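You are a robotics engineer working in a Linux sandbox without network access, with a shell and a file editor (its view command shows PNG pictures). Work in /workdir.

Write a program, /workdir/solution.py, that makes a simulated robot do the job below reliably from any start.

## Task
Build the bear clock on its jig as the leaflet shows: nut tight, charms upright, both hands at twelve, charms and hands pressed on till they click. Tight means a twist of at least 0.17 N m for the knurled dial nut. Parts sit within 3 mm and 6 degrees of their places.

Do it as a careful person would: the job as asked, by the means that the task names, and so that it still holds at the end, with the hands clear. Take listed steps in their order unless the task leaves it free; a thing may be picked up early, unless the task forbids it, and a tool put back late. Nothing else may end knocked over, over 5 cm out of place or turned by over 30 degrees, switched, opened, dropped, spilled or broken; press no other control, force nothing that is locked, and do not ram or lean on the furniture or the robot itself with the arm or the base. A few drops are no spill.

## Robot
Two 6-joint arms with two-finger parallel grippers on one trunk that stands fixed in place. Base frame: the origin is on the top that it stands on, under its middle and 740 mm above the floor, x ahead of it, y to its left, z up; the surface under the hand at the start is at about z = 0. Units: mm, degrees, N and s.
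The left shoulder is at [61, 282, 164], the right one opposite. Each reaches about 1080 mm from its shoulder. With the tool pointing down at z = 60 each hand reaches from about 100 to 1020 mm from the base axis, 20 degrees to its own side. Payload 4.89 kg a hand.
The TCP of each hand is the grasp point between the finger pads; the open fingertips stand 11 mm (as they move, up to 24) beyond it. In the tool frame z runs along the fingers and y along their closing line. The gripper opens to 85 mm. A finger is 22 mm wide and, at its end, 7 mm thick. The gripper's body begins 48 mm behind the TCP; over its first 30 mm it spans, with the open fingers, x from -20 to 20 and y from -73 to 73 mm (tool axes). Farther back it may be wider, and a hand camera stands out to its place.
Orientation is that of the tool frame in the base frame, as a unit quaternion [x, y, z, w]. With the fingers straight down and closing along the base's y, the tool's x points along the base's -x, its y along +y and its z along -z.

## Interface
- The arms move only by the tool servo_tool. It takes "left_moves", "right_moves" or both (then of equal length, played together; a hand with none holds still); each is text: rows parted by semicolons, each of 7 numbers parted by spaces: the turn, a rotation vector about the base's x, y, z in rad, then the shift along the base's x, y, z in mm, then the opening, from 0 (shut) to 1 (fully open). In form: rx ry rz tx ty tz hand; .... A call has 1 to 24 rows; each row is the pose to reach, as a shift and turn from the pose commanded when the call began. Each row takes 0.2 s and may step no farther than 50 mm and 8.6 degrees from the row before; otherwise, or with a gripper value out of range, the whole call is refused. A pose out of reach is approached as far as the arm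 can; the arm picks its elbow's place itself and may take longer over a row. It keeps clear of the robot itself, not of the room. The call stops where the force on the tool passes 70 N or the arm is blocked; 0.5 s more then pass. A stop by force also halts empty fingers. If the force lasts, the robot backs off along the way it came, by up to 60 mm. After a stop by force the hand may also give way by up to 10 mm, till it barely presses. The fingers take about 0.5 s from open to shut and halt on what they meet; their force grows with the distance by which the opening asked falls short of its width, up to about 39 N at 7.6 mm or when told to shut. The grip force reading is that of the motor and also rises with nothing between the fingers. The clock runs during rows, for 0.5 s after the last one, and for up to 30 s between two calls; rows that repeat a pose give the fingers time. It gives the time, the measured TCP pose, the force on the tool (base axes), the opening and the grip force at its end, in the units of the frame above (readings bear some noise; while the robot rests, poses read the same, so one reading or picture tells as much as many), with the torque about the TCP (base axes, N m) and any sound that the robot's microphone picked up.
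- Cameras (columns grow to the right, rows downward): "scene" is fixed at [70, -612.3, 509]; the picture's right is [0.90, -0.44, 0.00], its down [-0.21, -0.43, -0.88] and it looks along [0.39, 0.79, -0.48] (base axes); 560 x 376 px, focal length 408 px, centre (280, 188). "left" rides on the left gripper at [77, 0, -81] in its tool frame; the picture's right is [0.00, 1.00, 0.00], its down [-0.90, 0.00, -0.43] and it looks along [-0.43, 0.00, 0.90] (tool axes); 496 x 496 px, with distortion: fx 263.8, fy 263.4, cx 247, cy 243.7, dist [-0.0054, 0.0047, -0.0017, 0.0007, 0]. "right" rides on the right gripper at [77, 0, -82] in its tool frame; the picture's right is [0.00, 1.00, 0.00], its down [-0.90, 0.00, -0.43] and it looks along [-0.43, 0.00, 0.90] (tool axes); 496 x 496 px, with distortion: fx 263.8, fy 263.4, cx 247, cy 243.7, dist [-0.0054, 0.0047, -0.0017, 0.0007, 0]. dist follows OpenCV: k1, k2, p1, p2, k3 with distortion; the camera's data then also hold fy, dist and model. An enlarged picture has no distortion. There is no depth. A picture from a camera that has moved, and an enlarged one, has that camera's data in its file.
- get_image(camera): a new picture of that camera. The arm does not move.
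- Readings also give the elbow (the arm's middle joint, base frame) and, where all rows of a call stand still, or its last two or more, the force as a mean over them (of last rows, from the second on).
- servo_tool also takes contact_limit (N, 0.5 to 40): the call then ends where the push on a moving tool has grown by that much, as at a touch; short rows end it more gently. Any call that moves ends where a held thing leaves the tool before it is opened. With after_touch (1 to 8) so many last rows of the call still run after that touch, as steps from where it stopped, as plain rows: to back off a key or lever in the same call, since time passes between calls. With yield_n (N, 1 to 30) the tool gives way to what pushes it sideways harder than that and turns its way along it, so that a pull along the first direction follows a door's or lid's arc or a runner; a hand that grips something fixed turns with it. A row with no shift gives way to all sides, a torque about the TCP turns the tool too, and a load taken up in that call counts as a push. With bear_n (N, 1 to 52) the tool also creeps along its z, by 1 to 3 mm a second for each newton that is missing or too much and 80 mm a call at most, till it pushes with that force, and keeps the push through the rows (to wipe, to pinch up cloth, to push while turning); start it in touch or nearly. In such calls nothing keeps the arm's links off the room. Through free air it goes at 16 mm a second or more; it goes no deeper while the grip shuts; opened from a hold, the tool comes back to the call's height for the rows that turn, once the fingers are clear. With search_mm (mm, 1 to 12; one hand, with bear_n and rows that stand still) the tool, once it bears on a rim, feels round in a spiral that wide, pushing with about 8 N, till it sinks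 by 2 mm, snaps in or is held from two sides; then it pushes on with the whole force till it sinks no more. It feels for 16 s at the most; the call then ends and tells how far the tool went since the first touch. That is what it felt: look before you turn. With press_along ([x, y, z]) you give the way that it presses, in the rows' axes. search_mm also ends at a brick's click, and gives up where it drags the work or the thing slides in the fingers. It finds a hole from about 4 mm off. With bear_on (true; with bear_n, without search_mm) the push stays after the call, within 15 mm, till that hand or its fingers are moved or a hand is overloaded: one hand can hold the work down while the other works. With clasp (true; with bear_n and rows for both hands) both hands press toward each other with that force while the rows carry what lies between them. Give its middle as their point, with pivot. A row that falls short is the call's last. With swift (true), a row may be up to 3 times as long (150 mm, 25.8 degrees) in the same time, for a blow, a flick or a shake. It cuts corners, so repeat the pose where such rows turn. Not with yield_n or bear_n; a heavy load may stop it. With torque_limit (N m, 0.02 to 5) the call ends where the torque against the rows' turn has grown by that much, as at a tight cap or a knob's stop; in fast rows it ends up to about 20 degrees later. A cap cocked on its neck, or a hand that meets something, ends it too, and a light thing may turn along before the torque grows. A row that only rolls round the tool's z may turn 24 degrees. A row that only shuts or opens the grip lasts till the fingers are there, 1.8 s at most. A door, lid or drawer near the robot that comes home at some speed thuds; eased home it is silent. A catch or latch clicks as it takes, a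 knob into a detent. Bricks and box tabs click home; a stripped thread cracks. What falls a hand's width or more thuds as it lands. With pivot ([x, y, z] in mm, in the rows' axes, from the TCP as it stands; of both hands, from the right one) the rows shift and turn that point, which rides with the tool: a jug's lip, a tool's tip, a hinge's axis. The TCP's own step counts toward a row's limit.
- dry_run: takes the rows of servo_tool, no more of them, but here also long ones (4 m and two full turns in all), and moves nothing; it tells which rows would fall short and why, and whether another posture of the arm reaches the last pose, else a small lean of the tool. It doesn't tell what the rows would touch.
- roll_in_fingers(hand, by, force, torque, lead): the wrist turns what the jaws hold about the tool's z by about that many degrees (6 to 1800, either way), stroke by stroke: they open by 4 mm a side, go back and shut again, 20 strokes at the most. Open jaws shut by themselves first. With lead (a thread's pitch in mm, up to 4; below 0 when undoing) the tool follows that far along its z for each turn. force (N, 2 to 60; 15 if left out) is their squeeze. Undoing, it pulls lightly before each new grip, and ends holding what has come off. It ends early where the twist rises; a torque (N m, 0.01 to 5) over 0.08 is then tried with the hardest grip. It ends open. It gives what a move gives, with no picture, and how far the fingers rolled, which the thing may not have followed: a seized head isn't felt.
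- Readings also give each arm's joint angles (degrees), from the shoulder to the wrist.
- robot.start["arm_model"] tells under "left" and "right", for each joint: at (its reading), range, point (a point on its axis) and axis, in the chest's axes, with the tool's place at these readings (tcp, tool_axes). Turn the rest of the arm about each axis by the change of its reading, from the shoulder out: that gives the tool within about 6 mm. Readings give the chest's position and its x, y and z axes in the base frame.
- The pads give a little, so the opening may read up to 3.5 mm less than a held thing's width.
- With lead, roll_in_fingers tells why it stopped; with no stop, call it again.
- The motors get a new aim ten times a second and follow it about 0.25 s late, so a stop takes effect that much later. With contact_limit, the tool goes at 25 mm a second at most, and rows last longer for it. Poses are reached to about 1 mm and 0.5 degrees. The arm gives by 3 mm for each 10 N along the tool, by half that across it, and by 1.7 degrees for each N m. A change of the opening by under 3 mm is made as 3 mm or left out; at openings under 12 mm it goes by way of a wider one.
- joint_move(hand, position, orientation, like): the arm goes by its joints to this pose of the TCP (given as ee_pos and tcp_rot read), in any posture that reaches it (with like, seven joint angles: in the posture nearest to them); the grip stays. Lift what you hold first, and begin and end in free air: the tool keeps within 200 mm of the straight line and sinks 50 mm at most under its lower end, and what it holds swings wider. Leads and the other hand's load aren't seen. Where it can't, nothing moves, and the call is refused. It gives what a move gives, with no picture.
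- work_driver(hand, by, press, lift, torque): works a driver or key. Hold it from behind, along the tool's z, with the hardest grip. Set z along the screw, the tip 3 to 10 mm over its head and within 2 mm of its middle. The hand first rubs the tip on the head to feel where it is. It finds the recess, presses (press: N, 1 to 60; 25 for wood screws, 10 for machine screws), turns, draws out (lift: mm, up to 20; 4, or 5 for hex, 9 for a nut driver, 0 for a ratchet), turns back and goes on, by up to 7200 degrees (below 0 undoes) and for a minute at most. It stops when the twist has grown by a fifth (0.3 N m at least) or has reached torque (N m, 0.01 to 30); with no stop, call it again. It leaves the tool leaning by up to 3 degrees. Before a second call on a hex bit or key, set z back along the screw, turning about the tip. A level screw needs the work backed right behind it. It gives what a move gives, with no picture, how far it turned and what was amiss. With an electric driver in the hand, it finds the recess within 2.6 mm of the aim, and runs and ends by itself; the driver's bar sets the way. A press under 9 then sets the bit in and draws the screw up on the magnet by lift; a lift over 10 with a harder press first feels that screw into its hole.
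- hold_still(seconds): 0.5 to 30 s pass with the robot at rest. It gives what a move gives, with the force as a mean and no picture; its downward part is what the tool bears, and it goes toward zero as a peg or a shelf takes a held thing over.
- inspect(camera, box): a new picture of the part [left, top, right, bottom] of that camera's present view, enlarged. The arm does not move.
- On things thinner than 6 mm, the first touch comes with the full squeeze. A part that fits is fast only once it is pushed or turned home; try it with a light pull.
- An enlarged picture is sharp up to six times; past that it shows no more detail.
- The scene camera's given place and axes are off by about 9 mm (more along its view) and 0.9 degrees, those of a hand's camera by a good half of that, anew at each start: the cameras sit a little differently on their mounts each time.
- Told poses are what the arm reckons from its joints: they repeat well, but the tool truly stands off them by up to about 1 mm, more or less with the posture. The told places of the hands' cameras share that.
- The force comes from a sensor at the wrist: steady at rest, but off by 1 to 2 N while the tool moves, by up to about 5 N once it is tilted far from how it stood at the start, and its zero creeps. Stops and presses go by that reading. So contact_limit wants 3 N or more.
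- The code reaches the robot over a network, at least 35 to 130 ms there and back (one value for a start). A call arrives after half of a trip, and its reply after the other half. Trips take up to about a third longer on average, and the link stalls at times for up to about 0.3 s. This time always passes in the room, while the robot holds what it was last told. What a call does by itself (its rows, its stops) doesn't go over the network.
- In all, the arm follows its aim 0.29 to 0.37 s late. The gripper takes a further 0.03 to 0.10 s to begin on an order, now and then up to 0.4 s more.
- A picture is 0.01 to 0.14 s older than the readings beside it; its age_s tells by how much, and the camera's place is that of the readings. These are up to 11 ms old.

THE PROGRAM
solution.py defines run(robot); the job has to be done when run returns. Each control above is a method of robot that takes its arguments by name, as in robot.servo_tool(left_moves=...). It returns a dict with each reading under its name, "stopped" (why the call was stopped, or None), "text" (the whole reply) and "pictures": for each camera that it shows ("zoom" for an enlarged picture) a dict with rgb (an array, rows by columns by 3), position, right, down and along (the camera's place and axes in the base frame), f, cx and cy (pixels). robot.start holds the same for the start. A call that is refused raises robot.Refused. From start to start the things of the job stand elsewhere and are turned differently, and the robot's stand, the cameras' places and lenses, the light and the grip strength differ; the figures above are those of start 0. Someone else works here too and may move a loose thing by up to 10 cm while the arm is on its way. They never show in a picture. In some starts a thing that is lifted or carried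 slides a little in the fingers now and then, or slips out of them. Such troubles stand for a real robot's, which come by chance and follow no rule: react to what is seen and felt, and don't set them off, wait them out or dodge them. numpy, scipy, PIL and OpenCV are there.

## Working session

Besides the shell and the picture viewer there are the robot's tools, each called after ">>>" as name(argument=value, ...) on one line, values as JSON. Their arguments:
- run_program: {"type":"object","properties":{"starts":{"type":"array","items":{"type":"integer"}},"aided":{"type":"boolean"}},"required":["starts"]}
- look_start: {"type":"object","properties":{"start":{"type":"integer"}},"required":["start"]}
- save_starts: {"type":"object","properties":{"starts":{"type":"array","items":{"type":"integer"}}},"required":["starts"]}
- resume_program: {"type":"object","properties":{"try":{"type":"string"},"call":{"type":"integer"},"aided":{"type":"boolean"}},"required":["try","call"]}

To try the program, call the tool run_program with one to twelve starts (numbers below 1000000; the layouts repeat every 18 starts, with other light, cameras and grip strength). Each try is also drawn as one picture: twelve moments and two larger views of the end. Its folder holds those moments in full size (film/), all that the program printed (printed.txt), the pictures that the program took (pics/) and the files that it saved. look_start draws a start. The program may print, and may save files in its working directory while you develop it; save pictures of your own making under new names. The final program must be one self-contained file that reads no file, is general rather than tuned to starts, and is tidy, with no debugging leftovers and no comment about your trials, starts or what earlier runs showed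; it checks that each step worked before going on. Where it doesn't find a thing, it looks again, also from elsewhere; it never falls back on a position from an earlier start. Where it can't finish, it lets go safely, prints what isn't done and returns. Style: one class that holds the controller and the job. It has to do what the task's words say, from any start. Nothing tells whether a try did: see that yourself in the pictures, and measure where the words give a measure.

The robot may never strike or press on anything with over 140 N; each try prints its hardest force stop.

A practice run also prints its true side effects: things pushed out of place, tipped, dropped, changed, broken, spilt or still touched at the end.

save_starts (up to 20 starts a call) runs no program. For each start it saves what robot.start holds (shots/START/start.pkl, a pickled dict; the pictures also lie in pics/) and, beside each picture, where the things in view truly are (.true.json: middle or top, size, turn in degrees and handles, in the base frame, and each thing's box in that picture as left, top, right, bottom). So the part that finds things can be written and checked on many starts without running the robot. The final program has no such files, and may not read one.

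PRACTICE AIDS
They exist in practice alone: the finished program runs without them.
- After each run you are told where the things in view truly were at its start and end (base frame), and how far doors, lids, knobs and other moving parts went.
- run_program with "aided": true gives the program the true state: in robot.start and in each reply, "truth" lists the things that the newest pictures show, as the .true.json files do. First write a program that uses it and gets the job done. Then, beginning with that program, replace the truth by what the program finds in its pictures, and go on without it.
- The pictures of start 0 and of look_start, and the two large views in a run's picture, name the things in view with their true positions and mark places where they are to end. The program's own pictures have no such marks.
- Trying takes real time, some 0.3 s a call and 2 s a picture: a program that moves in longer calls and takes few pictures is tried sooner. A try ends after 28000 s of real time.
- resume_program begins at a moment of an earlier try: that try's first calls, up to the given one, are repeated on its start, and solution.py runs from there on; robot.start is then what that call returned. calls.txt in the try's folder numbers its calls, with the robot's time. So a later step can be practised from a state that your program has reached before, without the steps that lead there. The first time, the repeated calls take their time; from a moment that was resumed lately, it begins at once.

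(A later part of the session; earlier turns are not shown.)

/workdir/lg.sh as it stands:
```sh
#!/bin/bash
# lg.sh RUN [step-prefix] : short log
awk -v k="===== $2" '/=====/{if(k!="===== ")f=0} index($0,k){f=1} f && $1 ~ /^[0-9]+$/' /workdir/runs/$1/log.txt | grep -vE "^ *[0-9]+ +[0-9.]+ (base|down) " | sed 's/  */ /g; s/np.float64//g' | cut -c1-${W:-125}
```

>>> run_program(starts=[21,26,39,44])

```text
start 21: the program ran to its end; ended at 263 s after 160 calls; force stops 0; side effects: none; picture: runs/042_start21/film.png
truly, at the start (base frame, mm): clock movement middle [582.0, -278.0, 27.0], turned 148.0 degrees; bear dial middle [496.0, 447.0, 5.0], turned 141.0 degrees; knurled dial nut middle [433.0, -30.0, 5.0], turned -98.0 degrees; pegged bear middle [96.0, 96.0, 9.0], turned -20.0 degrees; pegged bear middle [233.0, -104.0, 16.0], turned -84.0 degrees; pegged bear middle [235.0, -160.0, 16.0], turned -95.0 degrees; pegged bear middle [240.0, -253.0, 10.0], turned -4.0 degrees; pegged heart middle [93.0, -37.0, 9.0], turned -152.0 degrees; pegged heart middle [426.0, 148.0, 8.0], turned 31.0 degrees; pegged heart middle [500.0, 217.0, 9.0], turned -42.0 degrees; pegged heart middle [322.0, -259.0, 9.0], turned -142.0 degrees; pegged star middle [469.0, 50.0, 9.0], turned -84.0 degrees; pegged star middle [555.0, -68.0, 9.0], turned -32.0 degrees; pegged star middle [127.0, -124.0, 9.0], turned 130.0 degrees; pegged star middle [265.0, -6.0, 8.0], turned 36.0 degrees; hour hand middle [490.0, -53.0, 5.0], turned 38.0 degrees
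truly, at the end (base frame, mm): clock movement middle [317.0, 161.0, 73.0], turned -90.0 degrees; bear dial middle [309.0, 161.0, 67.0], turned -90.0 degrees; knurled dial nut middle [433.0, -30.0, 5.0], turned -98.0 degrees; pegged bear middle [96.0, 96.0, 9.0], turned -20.0 degrees; pegged bear middle [233.0, -104.0, 16.0], turned -84.0 degrees; pegged bear middle [235.0, -160.0, 16.0], turned -95.0 degrees; pegged bear middle [240.0, -253.0, 10.0], turned -4.0 degrees; pegged heart middle [93.0, -37.0, 9.0], turned -152.0 degrees; pegged heart middle [426.0, 148.0, 8.0], turned 31.0 degrees; pegged heart middle [500.0, 217.0, 9.0], turned -42.0 degrees; pegged heart middle [322.0, -259.0, 9.0], turned -142.0 degrees; pegged star middle [469.0, 50.0, 9.0], turned -84.0 degrees; pegged star middle [555.0, -68.0, 9.0], turned -32.0 degrees; pegged star middle [127.0, -124.0, 9.0], turned 130.0 degrees; pegged star middle [265.0, -6.0, 8.0], turned 36.0 degrees; hour hand middle [490.0, -53.0, 5.0], turned 38.0 degrees
The clock is built.
done 2 clock 263.2
cpu 18 s

start 26: the program ran to its end; ended at 271 s after 163 calls; force stops 0; side effects: none; picture: runs/042_start26/film.png
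truly, at the start (base frame, mm): clock movement middle [450.0, 169.0, 27.0], turned -87.0 degrees; bear dial middle [277.0, 615.0, 46.0], turned -83.0 degrees; knurled dial nut middle [476.0, 82.0, 5.0], turned -106.0 degrees; pegged bear middle [170.0, 197.0, 9.0], turned -14.0 degrees; pegged bear middle [113.0, 176.0, 9.0], turned 142.0 degrees; pegged bear middle [97.0, 103.0, 9.0], turned 42.0 degrees; pegged bear middle [153.0, -24.0, 9.0], turned -13.0 degrees; pegged heart middle [302.0, 237.0, 8.0], turned 37.0 degrees; pegged heart middle [435.0, 329.0, 9.0], turned 2.0 degrees; pegged heart middle [86.0, -42.0, 9.0], turned -85.0 degrees; pegged heart middle [421.0, 78.0, 9.0], turned -19.0 degrees; pegged star middle [540.0, 139.0, 9.0], turned 94.0 degrees; pegged star middle [537.0, 33.0, 9.0], turned 122.0 degrees; pegged star middle [500.0, 312.0, 9.0], turned -151.0 degrees; pegged star middle [359.0, 217.0, 9.0], turned 47.0 degrees; hour hand middle [451.0, 23.0, 5.0], turned -79.0 degrees
truly, at the end (base frame, mm): clock movement middle [317.0, 359.0, 73.0], turned -90.0 degrees; bear dial middle [309.0, 359.0, 67.0], turned -90.0 degrees; knurled dial nut middle [476.0, 82.0, 5.0], turned -106.0 degrees; pegged bear middle [170.0, 197.0, 9.0], turned -14.0 degrees; pegged bear middle [113.0, 176.0, 9.0], turned 142.0 degrees; pegged bear middle [97.0, 103.0, 9.0], turned 42.0 degrees; pegged bear middle [153.0, -24.0, 9.0], turned -13.0 degrees; pegged heart middle [302.0, 237.0, 8.0], turned 37.0 degrees; pegged heart middle [435.0, 329.0, 9.0], turned 2.0 degrees; pegged heart middle [86.0, -42.0, 9.0], turned -85.0 degrees; pegged heart middle [421.0, 78.0, 9.0], turned -19.0 degrees; pegged star middle [540.0, 139.0, 9.0], turned 94.0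 degrees; pegged star middle [537.0, 33.0, 9.0], turned 122.0 degrees; pegged star middle [500.0, 312.0, 9.0], turned -151.0 degrees; pegged star middle [359.0, 217.0, 9.0], turned 47.0 degrees; hour hand middle [451.0, 23.0, 5.0], turned -79.0 degrees
The clock is built.
done 2 clock 271.1
cpu 18 s

start 39: the program ran to its end; ended at 259 s after 151 calls; force stops 0; side effects: none; picture: runs/042_start39/film.png
truly, at the start (base frame, mm): clock movement middle [582.0, -278.0, 27.0], turned 148.0 degrees; bear dial middle [496.0, 447.0, 5.0], turned 141.0 degrees; knurled dial nut middle [433.0, -30.0, 5.0], turned -98.0 degrees; pegged bear middle [96.0, 96.0, 9.0], turned -20.0 degrees; pegged bear middle [233.0, -104.0, 16.0], turned -84.0 degrees; pegged bear middle [235.0, -160.0, 16.0], turned -95.0 degrees; pegged bear middle [240.0, -253.0, 10.0], turned -4.0 degrees; pegged heart middle [93.0, -37.0, 9.0], turned -152.0 degrees; pegged heart middle [426.0, 148.0, 8.0], turned 31.0 degrees; pegged heart middle [500.0, 217.0, 9.0], turned -42.0 degrees; pegged heart middle [322.0, -259.0, 9.0], turned -142.0 degrees; pegged star middle [469.0, 50.0, 9.0], turned -84.0 degrees; pegged star middle [555.0, -68.0, 9.0], turned -32.0 degrees; pegged star middle [127.0, -124.0, 9.0], turned 130.0 degrees; pegged star middle [265.0, -6.0, 8.0], turned 36.0 degrees; hour hand middle [490.0, -53.0, 5.0], turned 38.0 degrees
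truly, at the end (base frame, mm): clock movement middle [316.0, 160.0, 73.0], turned -90.0 degrees; bear dial middle [308.0, 160.0, 67.0], turned -89.0 degrees; knurled dial nut middle [433.0, -30.0, 5.0], turned -98.0 degrees; pegged bear middle [96.0, 96.0, 9.0], turned -20.0 degrees; pegged bear middle [233.0, -104.0, 16.0], turned -84.0 degrees; pegged bear middle [235.0, -160.0, 16.0], turned -95.0 degrees; pegged bear middle [240.0, -253.0, 10.0], turned -4.0 degrees; pegged heart middle [93.0, -37.0, 9.0], turned -152.0 degrees; pegged heart middle [426.0, 148.0, 8.0], turned 31.0 degrees; pegged heart middle [500.0, 217.0, 9.0], turned -42.0 degrees; pegged heart middle [322.0, -259.0, 9.0], turned -142.0 degrees; pegged star middle [469.0, 50.0, 9.0], turned -84.0 degrees; pegged star middle [555.0, -68.0, 9.0], turned -32.0 degrees; pegged star middle [127.0, -124.0, 9.0], turned 130.0 degrees; pegged star middle [265.0, -6.0, 8.0], turned 36.0 degrees; hour hand middle [490.0, -53.0, 5.0], turned 38.0 degrees
The clock is built.
done 2 clock 259.3
cpu 17 s

start 44: the program ran to its end; ended at 250 s after 161 calls; force stops 0; side effects: none; picture: runs/042_start44/film.png
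truly, at the start (base frame, mm): clock movement middle [450.0, 169.0, 27.0], turned -87.0 degrees; bear dial middle [277.0, 615.0, 46.0], turned -83.0 degrees; knurled dial nut middle [476.0, 82.0, 5.0], turned -106.0 degrees; pegged bear middle [170.0, 197.0, 9.0], turned -14.0 degrees; pegged bear middle [113.0, 176.0, 9.0], turned 142.0 degrees; pegged bear middle [97.0, 103.0, 9.0], turned 42.0 degrees; pegged bear middle [153.0, -24.0, 9.0], turned -13.0 degrees; pegged heart middle [302.0, 237.0, 8.0], turned 37.0 degrees; pegged heart middle [435.0, 329.0, 9.0], turned 2.0 degrees; pegged heart middle [86.0, -42.0, 9.0], turned -85.0 degrees; pegged heart middle [421.0, 78.0, 9.0], turned -19.0 degrees; pegged star middle [540.0, 139.0, 9.0], turned 94.0 degrees; pegged star middle [537.0, 33.0, 9.0], turned 122.0 degrees; pegged star middle [500.0, 312.0, 9.0], turned -151.0 degrees; pegged star middle [359.0, 217.0, 9.0], turned 47.0 degrees; hour hand middle [451.0, 23.0, 5.0], turned -79.0 degrees
truly, at the end (base frame, mm): clock movement middle [316.0, 359.0, 73.0], turned -90.0 degrees; bear dial middle [307.0, 360.0, 67.0], turned -89.0 degrees; knurled dial nut middle [476.0, 82.0, 5.0], turned -106.0 degrees; pegged bear middle [170.0, 197.0, 9.0], turned -14.0 degrees; pegged bear middle [113.0, 176.0, 9.0], turned 142.0 degrees; pegged bear middle [97.0, 103.0, 9.0], turned 42.0 degrees; pegged bear middle [153.0, -24.0, 9.0], turned -13.0 degrees; pegged heart middle [302.0, 237.0, 8.0], turned 37.0 degrees; pegged heart middle [435.0, 329.0, 9.0], turned 2.0 degrees; pegged heart middle [86.0, -42.0, 9.0], turned -85.0 degrees; pegged heart middle [421.0, 78.0, 9.0], turned -19.0 degrees; pegged star middle [540.0, 139.0, 9.0], turned 94.0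 degrees; pegged star middle [537.0, 33.0, 9.0], turned 122.0 degrees; pegged star middle [500.0, 312.0, 9.0], turned -151.0 degrees; pegged star middle [359.0, 217.0, 9.0], turned 47.0 degrees; hour hand middle [451.0, 23.0, 5.0], turned -79.0 degrees
The clock is built.
done 2 clock 250.4
cpu 18 s
```

```bash
cd /workdir && for s in 21 26 39 44; do W=125 ./lg.sh 042_start$s dial | grep -v "spindle\|=====" | awk 'NR<=9' | cut -c11-; echo; done; grep -c "MOVE FAILED\|RETRY\|WIGGLE\|PUT BACK" runs/042*/log.txt
```

```text
 dial again 0.78 (499.3 450.5 10.1 yaw 141.2 tilt 0.2)
 dial grip left True 0 (78.8 89.8 11.2 yaw 48.8 tilt 0.0) seat turned 0
 dial standoff 0.99 (498.5 450.3 9.7 yaw 141.2 tilt 0.1)
 shut 54.0 54.0
 dial held 0.33 (586.8 471.4 221.6 yaw 146.8 tilt 67.3) (6.4 -1.3 13.2 yaw 2.9 tilt 6.0)
 dial held 0.95 (285.0 173.5 112.0 yaw -86.2 tilt 27.6) (4.3 -2.8 0.4 yaw 3.3 tilt 0.7)
 dial held 0.95 (304.7 162.4 114.9 yaw -89.0 tilt 24.6) (0.3 -0.1 -0.3 yaw 0.2 tilt 0.3)
 dial held 0.96 (304.0 162.5 114.7 yaw -89.1 tilt 24.5) (0.0 -0.4 -1.2 yaw -0.0 tilt 0.4)
 dial held 0.95 (305.0 159.4 82.7 yaw -88.2 tilt 6.0) (1.8 -1.4 0.2 yaw 1.0 tilt 0.8)

 dial again 0.9 (275.4 615.8 51.7 yaw -83.6 tilt 19.9)
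 dial grip left True 0 (-78.8 89.8 11.2 yaw 131.2 tilt 0.0) seat turned 0
 dial standoff 0.99 (275.2 616.3 51.9 yaw -83.6 tilt 19.8)
 shut 54.0 54.0
 dial held 0.32 (201.3 549.9 230.8 yaw -87.9 tilt 64.7) (-5.5 -3.1 15.8 yaw -2.3 tilt 8.2)
 dial held 0.99 (281.8 347.8 111.0 yaw -93.0 tilt 27.5) (-4.8 -6.6 0.1 yaw -3.5 tilt 0.9)
 dial held 0.97 (304.5 358.8 114.4 yaw -90.2 tilt 24.7) (-0.3 -0.2 -1.3 yaw -0.2 tilt 0.5)
 dial held 0.96 (304.4 358.0 114.4 yaw -90.1 tilt 24.7) (0.1 -0.0 -1.4 yaw 0.1 tilt 0.7)
 dial held 0.98 (304.0 360.2 82.4 yaw -90.7 tilt 5.9) (-0.6 -1.3 0.4 yaw -0.7 tilt 0.8)

 dial again 0.72 (498.2 450.9 10.2 yaw 140.9 tilt 0.1)
 dial grip left True 0 (78.8 89.8 11.2 yaw 48.8 tilt 0.0) seat turned 0
 dial standoff 0.99 (497.7 450.7 9.5 yaw 140.9 tilt 0.1)
 shut 54.1 54.0
 dial held 0.31 (587.3 471.7 224.0 yaw 146.5 tilt 67.4) (7.0 -0.4 14.0 yaw 2.3 tilt 6.1)
 dial held 0.92 (282.6 174.2 112.2 yaw -86.8 tilt 28.1) (4.2 -4.6 0.4 yaw 3.4 tilt 0.7)
 dial held 0.97 (303.3 163.5 114.3 yaw -89.7 tilt 24.3) (-0.3 -0.1 -0.6 yaw 0.1 tilt 0.4)
 dial held 0.98 (303.3 162.0 114.8 yaw -89.7 tilt 24.7) (0.4 -0.4 -1.1 yaw 0.0 tilt 0.5)
 dial held 0.92 (304.3 160.6 82.2 yaw -89.1 tilt 5.7) (1.6 -0.7 1.2 yaw 0.8 tilt 1.0)

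 dial again 0.89 (274.0 613.5 51.3 yaw -83.8 tilt 20.0)
 dial grip left True 0 (-78.8 89.8 11.2 yaw 131.2 tilt 0.0) seat turned 0
 dial standoff 1.0 (274.6 613.9 51.0 yaw -83.8 tilt 20.0)
 shut 54.1 54.0
 dial held 0.98 (194.7 541.4 233.5 yaw -87.1 tilt 60.3) (-6.6 -3.5 23.3 yaw -3.5 tilt 11.5)
 dial held 0.99 (278.5 347.3 111.0 yaw -93.3 tilt 27.8) (-5.0 -6.7 -1.2 yaw -4.0 tilt 0.5)
 dial held 0.95 (301.4 357.2 114.4 yaw -89.7 tilt 24.5) (0.4 -0.0 -0.9 yaw -0.0 tilt 0.5)
 dial held 0.95 (301.8 356.8 114.5 yaw -89.3 tilt 24.6) (-0.1 -0.2 -1.2 yaw 0.0 tilt 0.6)
 dial held 0.97 (302.1 359.9 82.7 yaw -90.0 tilt 5.9) (-1.3 -1.1 0.9 yaw -0.6 tilt 1.1)

runs/042_start21/log.txt:0
runs/042_start26/log.txt:1
runs/042_start39/log.txt:0
runs/042_start44/log.txt:0
```

```bash
cd /workdir && ls && wc -l src/*.py && cat job.sh && cat build.py && ls runs | tail -8
```

```text
L.sh
__pycache__
build.py
c.py
core0.py
dev.py
e_data.py
e_dry.py
e_job.py
e_survey.py
ed.py
exp.py
job.sh
last.py
lg.sh
lib.py
m_dial.py
m_dial2.py
m_jig.py
m_jig2.py
m_mov.py
m_mov2.py
m_nest.py
m_parts.py
m_peg.py
m_rack.py
m_rack2.py
m_shape.py
m_shape2.py
pics
runs
sheet.py
shots
solution.py
src
st.sh
start0
t_block.py
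t_cem.py
t_close.py
t_col.py
t_dbg.py
t_dial.py
t_dry.py
t_dry2.py
t_fit.py
t_g75.py
t_h.py
t_hard.py
t_hard2.py
t_hard3.py
t_hard4.py
t_hard5.py
t_heard.py
t_held.py
t_hue.py
t_hue2.py
t_ins.py
t_j.py
t_j2.py
t_j3.py
t_j4.py
t_kin.py
t_lay.py
t_lay2.py
t_mos.py
t_mot.py
t_mov.py
t_re.py
t_s1.py
t_s2.py
t_s3.py
t_self.py
t_self2.py
t_sight.py
t_slip.py
t_stat.py
t_stat2.py
t_x.py
tmp
v.py
vis0.py
   208 src/a_head.py
   241 src/b_models.py
   365 src/c_vision.py
   279 src/d_motion.py
    95 src/e_survey.py
   137 src/f_parts.py
   268 src/g_grasp.py
   177 src/h_fit.py
   165 src/i_dial.py
    97 src/j_job.py
  2032 total
#!/bin/bash
# job.sh [until [run]] : dev build of the job (first <until> steps); resumes find their state by the clock
cd /workdir; cp e_job.py tmp/e.py
echo "UNTIL=${1:-0}; RESUME='$2'" >> tmp/e.py
[ -n "$DROP" ] && echo "DROP=$DROP" >> tmp/e.py
python3 build.py tmp/e.py
"""build.py [experiment.py] -> dev solution.py ; build.py final -> clean solution.py"""
import sys,glob,re
def source(final=False):
    L=''.join(open(f).read() for f in sorted(glob.glob('/workdir/src/*.py'))).splitlines(True)
    return ''.join(l.replace('  #final','') for l in L if not l.rstrip().endswith('#dev' if final else '#final'))
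if __name__=='__main__':
    s=source()
    if sys.argv[1]=='final': s=source(True)
    else: s+=open('/workdir/dev.py').read()+'\n'+open(sys.argv[1]).read()
    open('/workdir/solution.py','w').write(s); compile(s,'solution.py','exec'); print(len(s.splitlines()),'lines')
040_start93
040_start98
040_start99
041_start98
042_start21
042_start26
042_start39
042_start44
```

```bash
cd /workdir && cat src/i_dial.py
```

```text
    # ------------------------------------------------------------------------ the dial

    def relocate_dial(self):
        """Looks at the dial afresh, first where it is thought to be."""
        hand = min(self.calibrated, key=lambda hand: self.awkwardness(hand, self.dial[:3, 3]) + 3 * (hand != self.active))
        pictures = self.look_round(hand, self.dial[:3, 3], 400, 480, (25, 25))
        pose, agreement, _ = fit_pose(pictures, self.dial, printed(DIAL_EDGES), [8, 5, 3, 2, 1])
        self.note("dial again", agreement, _show(pose))  #dev
        for slant in (None, 22, 35):
            if agreement < 0.55:
                pictures += self.overview(slant) if slant else []
                pose = self.find_dial(pictures)
                agreement = float(pose is not None)
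        if pose is None:
            raise RuntimeError("the dial is nowhere to be seen")
        self.dial, self.room["dial"] = pose, dial_solids(pose)
        if not self.block_known:
            self.find_block(pictures + self.bench)

    def sight_spindle(self):
        """The dial's seat, from how the movement lies in its nest."""
        nest = self.jig @ shift(z=NEST_FLOOR)
        pictures = self.look_round(self.main, apply(nest, [0, 0, 20]), 240, 170, (28, 28))
        pose, merit = fit_part(pictures, "movement", nest, (2, 2, 1, 0.02, 0.02, 2))
        self.note("spindle", merit, _show(inverse(nest) @ pose))  #dev
        if merit < 0.35:
            raise RuntimeError("the movement is no longer in its nest")
        return planar(*pose[:2, 3], DIAL_TOP, yaw_of(pose))

    def lifting_way(self, grip, tool):
        """Tool poses that take the gripped dial into the air."""
        if not grip.hinged:
            return [shift(z=rise) @ tool for rise in np.linspace(6, max(60, 150 - self.dial[2, 3]), 14)]
        ear = self.dial @ grip.ear
        upright = planar(*ear[:3, 3], yaw_of(ear))
        way = [between(ear, upright, min(1, index / 8)) for index in range(len(RAISING))]
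        way = [shift(*upright[:3, :3] @ (step * [1 - grip.drag, 1, 1])) @ pose @ inverse(ear) @ tool for pose, step in zip(way, RAISING)]
        return way + [shift(z=rise) @ way[-1] for rise in range(10, 107, 16)]

    def dial_grips(self, seat):
        """The ways in which the dial can be taken and seated, the best first: (seat, grip, hand).

        Where nothing else is left, the seat is one a quarter or half turn off, to take the dial from anew.
        """
        def failures(choice):
            ends = [pose @ choice[1].pose for pose in (self.dial, choice[0])]
            return sum(apart(end, failed)[0] < 25 for end in ends for failed in self.failed_grips)

        bodies, round_seat = self.obstacles(("clutter", "dial")), self.obstacles(("clutter", "dial", "jig", "spindle"))
        seats, hands = [seat @ turn("z", yaw) for yaw in (0, 90, -90, 180)], sorted(self.calibrated, key=lambda hand: hand != self.main)
        for goal, grip, hand in sorted(product(seats, ear_grips(), hands), key=failures):
            tool = shift(z=2.5 * grip.hinged) @ self.dial @ grip.pose
            up, down, hanging = self.lifting_way(grip, tool), laying_way(grip, goal), apply(swung(grip, HANGING), DIAL_POINTS)
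            if (self.reachable(hand, [tool, tool @ shift(z=-STANDOFF)], grip.opening, bodies)
                    and self.reachable(hand, [tool, *up[::3]], EAR_WIDTH, bodies)
                    and self.reachable(hand, [*down[::2], goal @ grip.pose], 70, round_seat)
                    and (not grip.hinged or self.reachable(hand, up[-7:], EAR_WIDTH, [], 0.7, spheres_at(hanging, 24))
                         and self.reachable(hand, down[:2], EAR_WIDTH, [], -5, spheres_at(hanging, 8)))):
                self.note("dial grip", hand, grip.hinged, grip.drag, _show(grip.pose @ DOWN), "seat turned", round(yaw_of(inverse(seat) @ goal)))  #dev
                yield goal, grip, hand

    def take_dial(self, hand, grip):
        """From the stand-off, checks that the dial is still there and lifts it. Returns the way it took, if it is held."""
        picture = self.photograph(hand, self.dial[:3, 3], 900)
        pose, agreement, _ = fit_pose([picture], self.dial, printed(DIAL_EDGES), [4, 3, 2, 1], slack=[3, 3, 1, 0.3, 0.3, 3])
        self.note("dial standoff", agreement, _show(pose))  #dev
        if agreement < 0.4:
            return None
        self.dial = planar(*pose[:2, 3], 9, yaw_of(pose)) if pose[2, 3] < 11.5 and tilt_of(pose) < 1.5 else pose
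        if not self.close_on(hand, self.dial @ grip.pose, EAR_WIDTH):
            return None
        way = [self.tool(hand), *self.lifting_way(grip, self.tool(hand))]
        self.follow(hand, way[1:])
        self.room["dial"] = []
        return way if self.holding(hand) else None

    def measure_dial(self, hand, held):
        """How the dial sits in the fingers; as it was thought to, if the picture does not tell."""
        picture = self.photograph(hand, apply(self.tool(hand), [40, 0, 0]), 900)
        tool = self.tool(hand)
        fits = [fit_pose([picture], tool @ turn("y", droop) @ turn("z", yaw) @ held, printed(DIAL_EDGES), [6, 4, 3, 2, 1, 0.7])
                for droop, yaw in [*product((0, -6, 6), (0, -4, 4)), *product((-12, 12, -19, 19), [0])]]
        pose, agreement, _ = max(fits, key=lambda found: found[1])
        self.note("dial held", agreement, _show(pose), _show(inverse(tool @ held) @ pose))  #dev
        return inverse(tool) @ pose if agreement > 0.4 else held

    def carry_dial(self, hand, grip, seat):
        """Carries the lifted dial to above the spindle. Returns how it is held, or None if it does not get there."""
        held = self.measure_dial(hand, swung(grip, HANGING * grip.hinged))
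        self.load[hand] = spheres_at(apply(held, DIAL_POINTS), 7.1)
        if grip.hinged:
            over, down, *way = laying_way(grip, seat, apart(held, swung(grip, 0))[1])
            there, held = self.travel(hand, over, pace=0.5), swung(grip, LEANING)
            if there and self.follow(hand, line_between(over, down, 12, 6) + way, contact_limit=10):
                there = False
                self.slide(hand, over, step=8)
        else:
            there = self.travel(hand, shift(z=70) @ seat @ inverse(held), pace=0.5)
        return held if there and self.holding(hand) else None

    def lower_dial(self, hand, grip, seat, held):
        """Threads the dial over the spindle and on to the boss, measuring it on the way. Tells whether it is down."""
        def tool_at(height):
            return seat @ at_ear(grip, shift(-0.0013 * height ** 2 * grip.hinged, 0, height)) @ inverse(level)

        top = 92 if grip.hinged else 48
        for heights in ([top], [top], np.arange(top, 20, -3), np.arange(20, -1, -2)):
            held = self.measure_dial(hand, held)
            swing = np.degrees(np.arcsin((self.tool(hand) @ held @ grip.ear)[2, 0])) * grip.hinged
            level = held @ at_ear(grip, turn("y", swing))
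            if not self.holding(hand) or apart(self.tool(hand), tool_at(heights[0]))[0] > (45 if heights[0] == top else 12):
                return False
            self.slide(hand, tool_at(heights[0]), step=6, rest=1)
            self.follow(hand, [tool_at(height) for height in [*heights, heights[-1]]], contact_limit=8)
            held = level @ at_ear(grip, turn("y", -grip.hinged * heights[-1] / 3.8))
        for radius in (1.0, 2.0, 3.0, None):
            proud = (self.tool(hand) @ self.measure_dial(hand, held))[2, 3] - DIAL_TOP
            if radius is None or not 2.5 < proud < 10:
                return proud < 2.5
            self.note("WIGGLE", radius)  #dev
            self.follow(hand, [seat @ planar(x, y, 0, radius * (-1) ** (step // 3)) @ inverse(level)
                               for step, (x, y) in enumerate(ring(radius, 18))] + [tool_at(0)] * 2)

    def seat_dial(self, hand, grip, seat, way_up):
        """Puts the lifted dial on the movement and lets go; if it does not get there, puts it back."""
        held = self.carry_dial(hand, grip, seat)
        above = self.tool(hand)
        if held is not None:
            self.dial = seat
            for _ in range(3):
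                if self.lower_dial(hand, grip, seat, held) or not self.holding(hand):
                    break
                self.note("DIAL RETRY")  #dev
                self.slide(hand, above, step=6)
            else:
                self.lower_till_borne(hand)
        elif self.holding(hand) and self.travel(hand, way_up[-1], pace=0.5):
            self.note("DIAL PUT BACK")  #dev
            self.failed_grips.append(seat @ grip.pose)
            self.follow(hand, way_up[::-1], contact_limit=10)
        else:
            self.dial = planar(*(self.tool(hand) @ inverse(grip.pose))[:2, 3], 30, 0)
            self.lower_till_borne(hand)
        self.let_go(hand, 16)
        self.slide(hand, self.tool(hand) @ shift(z=-STANDOFF - 10), step=10)

    def mount_dial(self):
        self.make_room()
        origin, seat = self.dial[:3, 3], self.sight_spindle()
        for _ in range(9):
            self.relocate_dial()
            distance, angle = apart(self.dial, seat)
            if distance < 3 and angle < 4:
                self.dial = planar(*self.dial[:2, 3], DIAL_TOP, yaw_of(self.dial))
                self.gather_hints(self.look_round(self.main, [*origin[:2], 20], 420, 520, (25, 25)))
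                return self.make_room()
            for goal, grip, hand in self.dial_grips(seat):
                self.set_opening(hand, grip.opening)
                if self.travel(hand, self.dial @ grip.pose @ shift(z=-STANDOFF)) and self.attainable(hand, [self.dial @ grip.pose]):
                    way = self.take_dial(hand, grip)
                    if way:
                        self.seat_dial(hand, grip, goal, way)
                    break
        raise RuntimeError("the dial does not go on to the movement")
```

```bash
cd /workdir && cat src/a_head.py
```

```text
"""Builds the bear clock: movement, dial, nut, twelve charms, hour hand, minute hand.

Lengths are in mm and angles in degrees. A pose is a 4 x 4 matrix in the base frame. In the
frame of every part, y points to twelve o'clock and z out of the face of the clock.
"""
from functools import partial
from itertools import product
from types import SimpleNamespace as Record

import cv2
import numpy as np
from scipy.spatial.transform import Rotation


# ---------------------------------------------------------------------------- geometry

def shift(x=0.0, y=0.0, z=0.0):
    pose = np.eye(4)
    pose[:3, 3] = x, y, z
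    return pose


def twist(change):
    """The pose for a shift (first three numbers) and a rotation vector (last three)."""
    pose = shift(*change[:3])
    pose[:3, :3] = cv2.Rodrigues(np.radians(np.array(change[3:6], float)))[0]
    return pose


def turn(axis, angle):
    return twist([0, 0, 0, *(angle * (axis == name) for name in "xyz")])


def planar(x, y, z, yaw):
    return shift(x, y, z) @ turn("z", yaw)


def inverse(pose):
    return np.linalg.inv(pose)


def apply(pose, points):
    return np.asarray(points) @ pose[:3, :3].T + pose[:3, 3]


def apply_each(poses, points):
    return points @ poses[:, :3, :3].transpose(0, 2, 1) + poses[:, None, :3, 3]


def unit(vectors):
    return vectors / np.maximum(np.linalg.norm(vectors, axis=-1, keepdims=True), 1e-9)


def wrap(angle, period=360):
    return (angle + period / 2) % period - period / 2


def yaw_of(pose):
    return np.degrees(np.arctan2(pose[1, 0] - pose[0, 1], pose[0, 0] + pose[1, 1]))


def tilt_of(pose):
    return np.degrees(np.arccos(np.clip(pose[2, 2], -1, 1)))


def rotation_between(start, end):
    """The rotation vector (rad, base axes) that turns one pose into the other."""
    return Rotation.from_matrix(end[:3, :3] @ start[:3, :3].T).as_rotvec()


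def apart(a, b):
    """Distance and angle between two poses."""
    return np.linalg.norm(a[:3, 3] - b[:3, 3]), np.degrees(np.linalg.norm(rotation_between(a, b)))


def between(start, end, share):
    pose = twist([0, 0, 0, *np.degrees(rotation_between(start, end)) * share]) @ start
    pose[:3, 3] = start[:3, 3] + (end[:3, 3] - start[:3, 3]) * share
    return pose


def line_between(start, end, step, angle):
    """Poses on the straight way to the end, no farther apart than the step and the angle."""
    count = int(max(np.divide(apart(start, end), (step, angle)))) + 1
    return [between(start, end, (index + 1) / count) for index in range(count)]


def solid(pose, half_x, half_y, low, high, rounding=0.0):
    """An obstacle: a box whose upright edges may be rounded, as far as to a cylinder."""
    return Record(into=inverse(pose @ shift(z=(low + high) / 2)), rounding=rounding,
                  half=np.array([half_x - rounding, half_y - rounding, (high - low) / 2]))


def column(pose, radius, low, high):
    return solid(pose, radius, radius, low, high, radius)


def distance_to(body, points):
    """Signed distance of points from a solid."""
    x, y, z = np.moveaxis(np.abs(apply(body.into, points)) - body.half, -1, 0)
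    side = np.hypot(np.maximum(x, 0), np.maximum(y, 0)) + np.minimum(np.maximum(x, y), 0) - body.rounding
    return np.hypot(np.maximum(side, 0), np.maximum(z, 0)) + np.minimum(np.maximum(side, z), 0)


# ---------------------------------------------------------------------------- the robot's build

SIDE = {"left": 1, "right": -1}
OTHER = {"left": "right", "right": "left"}
SHOULDER = {hand: np.array([60.0, 420.0 * side, 164.0]) for hand, side in SIDE.items()}
UPPER_ARM, FOREARM, SIDE_STEP, WRIST, TOOL = 425.0, 392.0, 134.0, 100.0, 242.0
JOINT_LOW = np.array([-165, -90, 10, -60, 25, -170])
JOINT_HIGH = np.array([165, 108, 158, 265, 155, 170])
PARKED = np.array([90.0, -22, 57, 35, 90, 0])
DOWN = np.diag([-1.0, 1, -1, 1])
FULL_OPENING = 85.0
PICTURE = 496
ROWS = 22
SELF_MARGIN, PEDESTAL_MARGIN, HEEL_RADIUS = 22.0, 18.0, 60.0
NO_LOAD = np.zeros((0, 4))
STANDOFF = 40.0
PLAY = 10.0
NUDGE = 50.0
RELAYED = 100


def fingertip(opening):
    """How far the fingertips stand beyond the TCP."""
    return np.interp(opening, [15, 30, 45, 60, 85], [24, 23.5, 21.7, 18.8, 11])


def joints_for(hand, poses):
    """The six joint angles for each tool pose, elbow up; NaN where there are none."""
    poses = np.reshape(poses, (-1, 4, 4))
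    side, x, z = SIDE[hand], poses[:, :3, 0], poses[:, :3, 2]
    wrist = poses[:, :3, 3] - TOOL * z - SHOULDER[hand]
    with np.errstate(invalid="ignore", divide="ignore"):
        heading = np.arctan2(wrist[:, 1], wrist[:, 0]) + side * np.arcsin(SIDE_STEP / np.hypot(*wrist[:, :2].T))
        ahead = np.stack([np.cos(heading), np.sin(heading), 0 * heading], 1)
        across = np.cross([0, 0, 1], ahead)
        link = unit(np.cross(z, across))
        out, up = ((wrist - WRIST * link) * ahead).sum(1), (wrist - WRIST * link)[:, 2]
        elbow = np.arccos((out ** 2 + up ** 2 - UPPER_ARM ** 2 - FOREARM ** 2) / (2 * UPPER_ARM * FOREARM))
        lift = np.arctan2(out, up) - np.arctan2(FOREARM * np.sin(elbow), UPPER_ARM + FOREARM * np.cos(elbow))
        joints = np.degrees(np.stack([
            -side * wrap(heading, 2 * np.pi), lift, elbow,
            lift + elbow + np.pi / 2 - np.arctan2((link * ahead).sum(1), link[:, 2]),
            np.pi / 2 + side * np.arcsin((z * across).sum(1)),
            side * np.arctan2((np.cross(link, x) * z).sum(1), -(link * x).sum(1))], 1))
    return joints


def arm_at(hand, joints):
    """The tool poses for rows of joint angles, and spheres that cover the arm's links."""
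    q, side = np.radians(np.reshape(joints, (-1, 6))).T[:, :, None], SIDE[hand]
    ahead = np.hstack([np.cos(q[0]), -side * np.sin(q[0]), 0 * q[0]])
    across = np.cross([0, 0, 1], ahead)
    upper, fore, link = (np.sin(a) * ahead + np.cos(a) * np.array([0, 0, 1])
                         for a in (q[1], q[1] + q[2], q[1] + q[2] + np.pi / 2 - q[3]))
    z = np.sin(q[4]) * np.cross(across, link) - side * np.cos(q[4]) * across
    x = -np.cos(q[5]) * link + side * np.sin(q[5]) * np.cross(z, link)
    axes = np.stack([-side * across, upper, fore, link, z], 1)
    tools = np.tile(np.eye(4), (len(z), 1, 1))
    tools[:, :3, :3] = np.stack([x, np.cross(z, x), z], 2)
    tools[:, :3, 3] = SHOULDER[hand] + np.array([SIDE_STEP, UPPER_ARM, FOREARM, WRIST, TOOL]) @ axes
    return tools, SHOULDER[hand] + LINKS[:, :5] @ axes


# Spheres on the links: steps sideways, along the upper arm, the forearm, the wrist link and the
# tool; then the radius, and the number of the link. The first is the heel of the upper arm, which
# passes over the bare dial but not over what is mounted on it.
LINKS = np.array(
    [[138, -28, 0, 0, 0, 30, 0]]
    + [[side, 0, 0, 0, 0, 63, 0] for side in (0, 40, 80, 120, 155)]
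    + [[138, along, 0, 0, 0, 54, 0] for along in range(60, 400, 45)]
    + [[side, UPPER_ARM, 0, 0, 0, 62, 1] for side in (10, 55, 100, 145)]
    + [[7, UPPER_ARM, along, 0, 0, 46, 1] for along in range(70, 380, 40)]
    + [[side, UPPER_ARM, FOREARM, 0, 0, 46, 2] for side in (-10, 30, 70, 110)]
    + [[SIDE_STEP, UPPER_ARM, FOREARM, along, 0, 46, 2] for along in (-10, 30, 70)]
    + [[SIDE_STEP, UPPER_ARM, FOREARM, WRIST, along, 45, 3] for along in (-15, 20, 55, 90, 120, 145)], float)


def gripper_spheres(opening):
    """Spheres (x, y, z, radius in the tool frame) that cover the gripper and its camera."""
    pad, tip = opening / 2, fingertip(opening)
    finger = [(x, pad + y, tip, 0) for x in (-11, -5.5, 0, 5.5, 11) for y in (0, 7.5)]
    finger += [(x, pad + 3.7, tip - z, 4.2) for x in (-7.3, 0, 7.3) for z in (5, 11, 17)]
    finger += [(x, pad + 7, tip - z, 7.5) for x in (-4.5, 4.5) for z in (25, 35)]
    linkage = ((pad + 15, tip - 50), (pad / 2 + 37, tip / 2 - 58), (52 + pad / 5, -78), (pad / 2 + 10, -52), (24, -75))
    finger += [(x, y, z, 15) for x in (-7, 7) for y, z in linkage]
    camera = [(84, -9, -96, 27), (84, 9, -96, 27), (52, 0, -118, 24)]
    return np.vstack([finger, np.array(finger) * [1, -1, 1, 1], camera])


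WRIST_ON = np.searchsorted(LINKS[:, 6], 2)
PEDESTALS = [column(shift(x, y), radius, 0, top) for x, y, _ in SHOULDER.values() for radius, top in ((77, 30), (66, 105))]
MAST = [column(np.eye(4), 48, 0, 85), solid(shift(-10), 94, 40, 75, 125, 20), column(shift(-8, 0, 105) @ turn("y", -13), 28, 0, 750),
        column(shift(-8, 0, 105) @ turn("y", -13), 59, 150, 750), solid(shift(-180), 100, 90, 740, 1000)]
STANDING = np.array([(x, y, z, 76 - z / 8) for x, y, _ in SHOULDER.values() for z in (10, 50, 90)]
                    + [(0, 0, 20, 48), (0, 0, 60, 48)] + [(x, 0, 100, 40) for x in (-60, -20, 20, 55)]
                    + [(-8 - 0.23 * z, 0, 105 + z, 26) for z in range(30, 500, 30)])


def steps_between(hand, a, b, distance, angle):
    """Into how many steps a joint-space line is cut for none to pass the distance or the angle."""
    tools = arm_at(hand, np.linspace(a, b, 13))[0]
    shifts = np.linalg.norm(np.diff(tools[:, :3, 3], axis=0), axis=1)
    turns = np.degrees(Rotation.from_matrix(tools[1:, :3, :3] @ tools[:-1, :3, :3].transpose(0, 2, 1)).magnitude())
    return int(max(12 * shifts.max() / distance, 12 * turns.max() / angle, np.abs(a - b).max() / angle / 1.5)) + 1
```

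```bash
cd /workdir && cat lg.sh; W=170 ./lg.sh 042_start26 | tail -40; grep -n "HANGING\|LEANING\|RAISING" src/*.py | cut -c1-220
```

```text
#!/bin/bash
# lg.sh RUN [step-prefix] : short log
awk -v k="===== $2" '/=====/{if(k!="===== ")f=0} index($0,k){f=1} f && $1 ~ /^[0-9]+$/' /workdir/runs/$1/log.txt | grep -vE "^ *[0-9]+ +[0-9.]+ (base|down) " | sed 's/  */ /g; s/np.float64//g' | cut -c1-${W:-125}
 55 96.9 ===== movement
 61 106.4 examined movement [447.33 167.24 10.2 ] 2 0.79 ('(438.5 168.5 0.1 yaw -87.5 tilt 0.0)', (0.1))
 61 106.4 grip right True cost 0.3 dir -90 pitch 0.0 own 0.0
 66 112.6 standoff 0.74 (439.0 168.5 0.0 yaw -88.0 tilt 0.0) [ 0.46 -0.03 0. ]
 69 117.8 shut 56.0 56.0
 73 123.2 held 0.69 0.69 [ 1.41 -1.09 -0.94] [ 0. -0. -0.11]
 80 132.1 pushed 7 [-0.48 0.54 6.59] [] True
 84 135.8 held 0.66 0.66 [-0.22 0.83 0.19] [ 0.11 -0.3 0.53]
 91 144.7 pushed 7 [-0.41 0.8 6.65] [] True
 92 149.1 SEARCHED [0.39 0.2 0.55] []
 97 153.2 seated movement 0.67 (-0.1 0.1 0.3 yaw 0.1 tilt 0.0)
 97 153.2 ===== dial
 105 171.8 spindle 0.59 (0.7 0.7 0.7 yaw 0.1 tilt 0.0)
 111 180.7 dial again 0.9 (275.4 615.8 51.7 yaw -83.6 tilt 19.9)
 111 180.7 dial grip left True 0 (-78.8 89.8 11.2 yaw 131.2 tilt 0.0) seat turned 0
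 116 186.0 dial standoff 0.99 (275.2 616.3 51.9 yaw -83.6 tilt 19.8)
 119 190.8 shut 54.0 54.0
 123 198.5 dial held 0.32 (201.3 549.9 230.8 yaw -87.9 tilt 64.7) (-5.5 -3.1 15.8 yaw -2.3 tilt 8.2)
 127 214.2 dial held 0.99 (281.8 347.8 111.0 yaw -93.0 tilt 27.5) (-4.8 -6.6 0.1 yaw -3.5 tilt 0.9)
 131 218.8 dial held 0.97 (304.5 358.8 114.4 yaw -90.2 tilt 24.7) (-0.3 -0.2 -1.3 yaw -0.2 tilt 0.5)
 135 222.7 dial held 0.96 (304.4 358.0 114.4 yaw -90.1 tilt 24.7) (0.1 -0.0 -1.4 yaw 0.1 tilt 0.7)
 140 232.0 dial held 0.98 (304.0 360.2 82.4 yaw -90.7 tilt 5.9) (-0.6 -1.3 0.4 yaw -0.7 tilt 0.8)
 144 238.0 dial held 0.96 (306.0 359.7 78.5 yaw -90.0 tilt 3.6) (-0.8 -0.3 7.6 yaw -0.2 tilt 3.6)
 144 238.0 WIGGLE 1.0
 147 244.3 dial held 0.96 (305.7 360.4 71.9 yaw -90.2 tilt 0.2) (-0.1 -0.1 0.1 yaw -0.1 tilt 0.3)
 155 255.7 dial again 0.83 (305.9 360.1 72.0 yaw -90.2 tilt 0.2)
src/b_models.py:178:HANGING, LEANING = 72, 28
src/b_models.py:179:RAISING = [apply(turn("y", -angle), [224, 0, 0]) - [224, 0, 0] for angle in range(4, HANGING + 1, 4)]
src/b_models.py:209:def laying_way(grip, seat, swing=HANGING):
src/b_models.py:213:        steps = [shift(*apply(turn("y", -angle), [215.5 - angle / 3.65, 0, 4.5]) - [217.4, 0, 5.6]) for angle in np.linspace(swing, LEANING, 14)]
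src/i_dial.py:37:        way = [between(ear, upright, min(1, index / 8)) for index in range(len(RAISING))]
src/i_dial.py:38:        way = [shift(*upright[:3, :3] @ (step * [1 - grip.drag, 1, 1])) @ pose @ inverse(ear) @ tool for pose, step in zip(way, RAISING)]
src/i_dial.py:54:            up, down, hanging = self.lifting_way(grip, tool), laying_way(grip, goal), apply(swung(grip, HANGING), DIAL_POINTS)
src/i_dial.py:90:        held = self.measure_dial(hand, swung(grip, HANGING * grip.hinged))
src/i_dial.py:94:            there, held = self.travel(hand, over, pace=0.5), swung(grip, LEANING)
```

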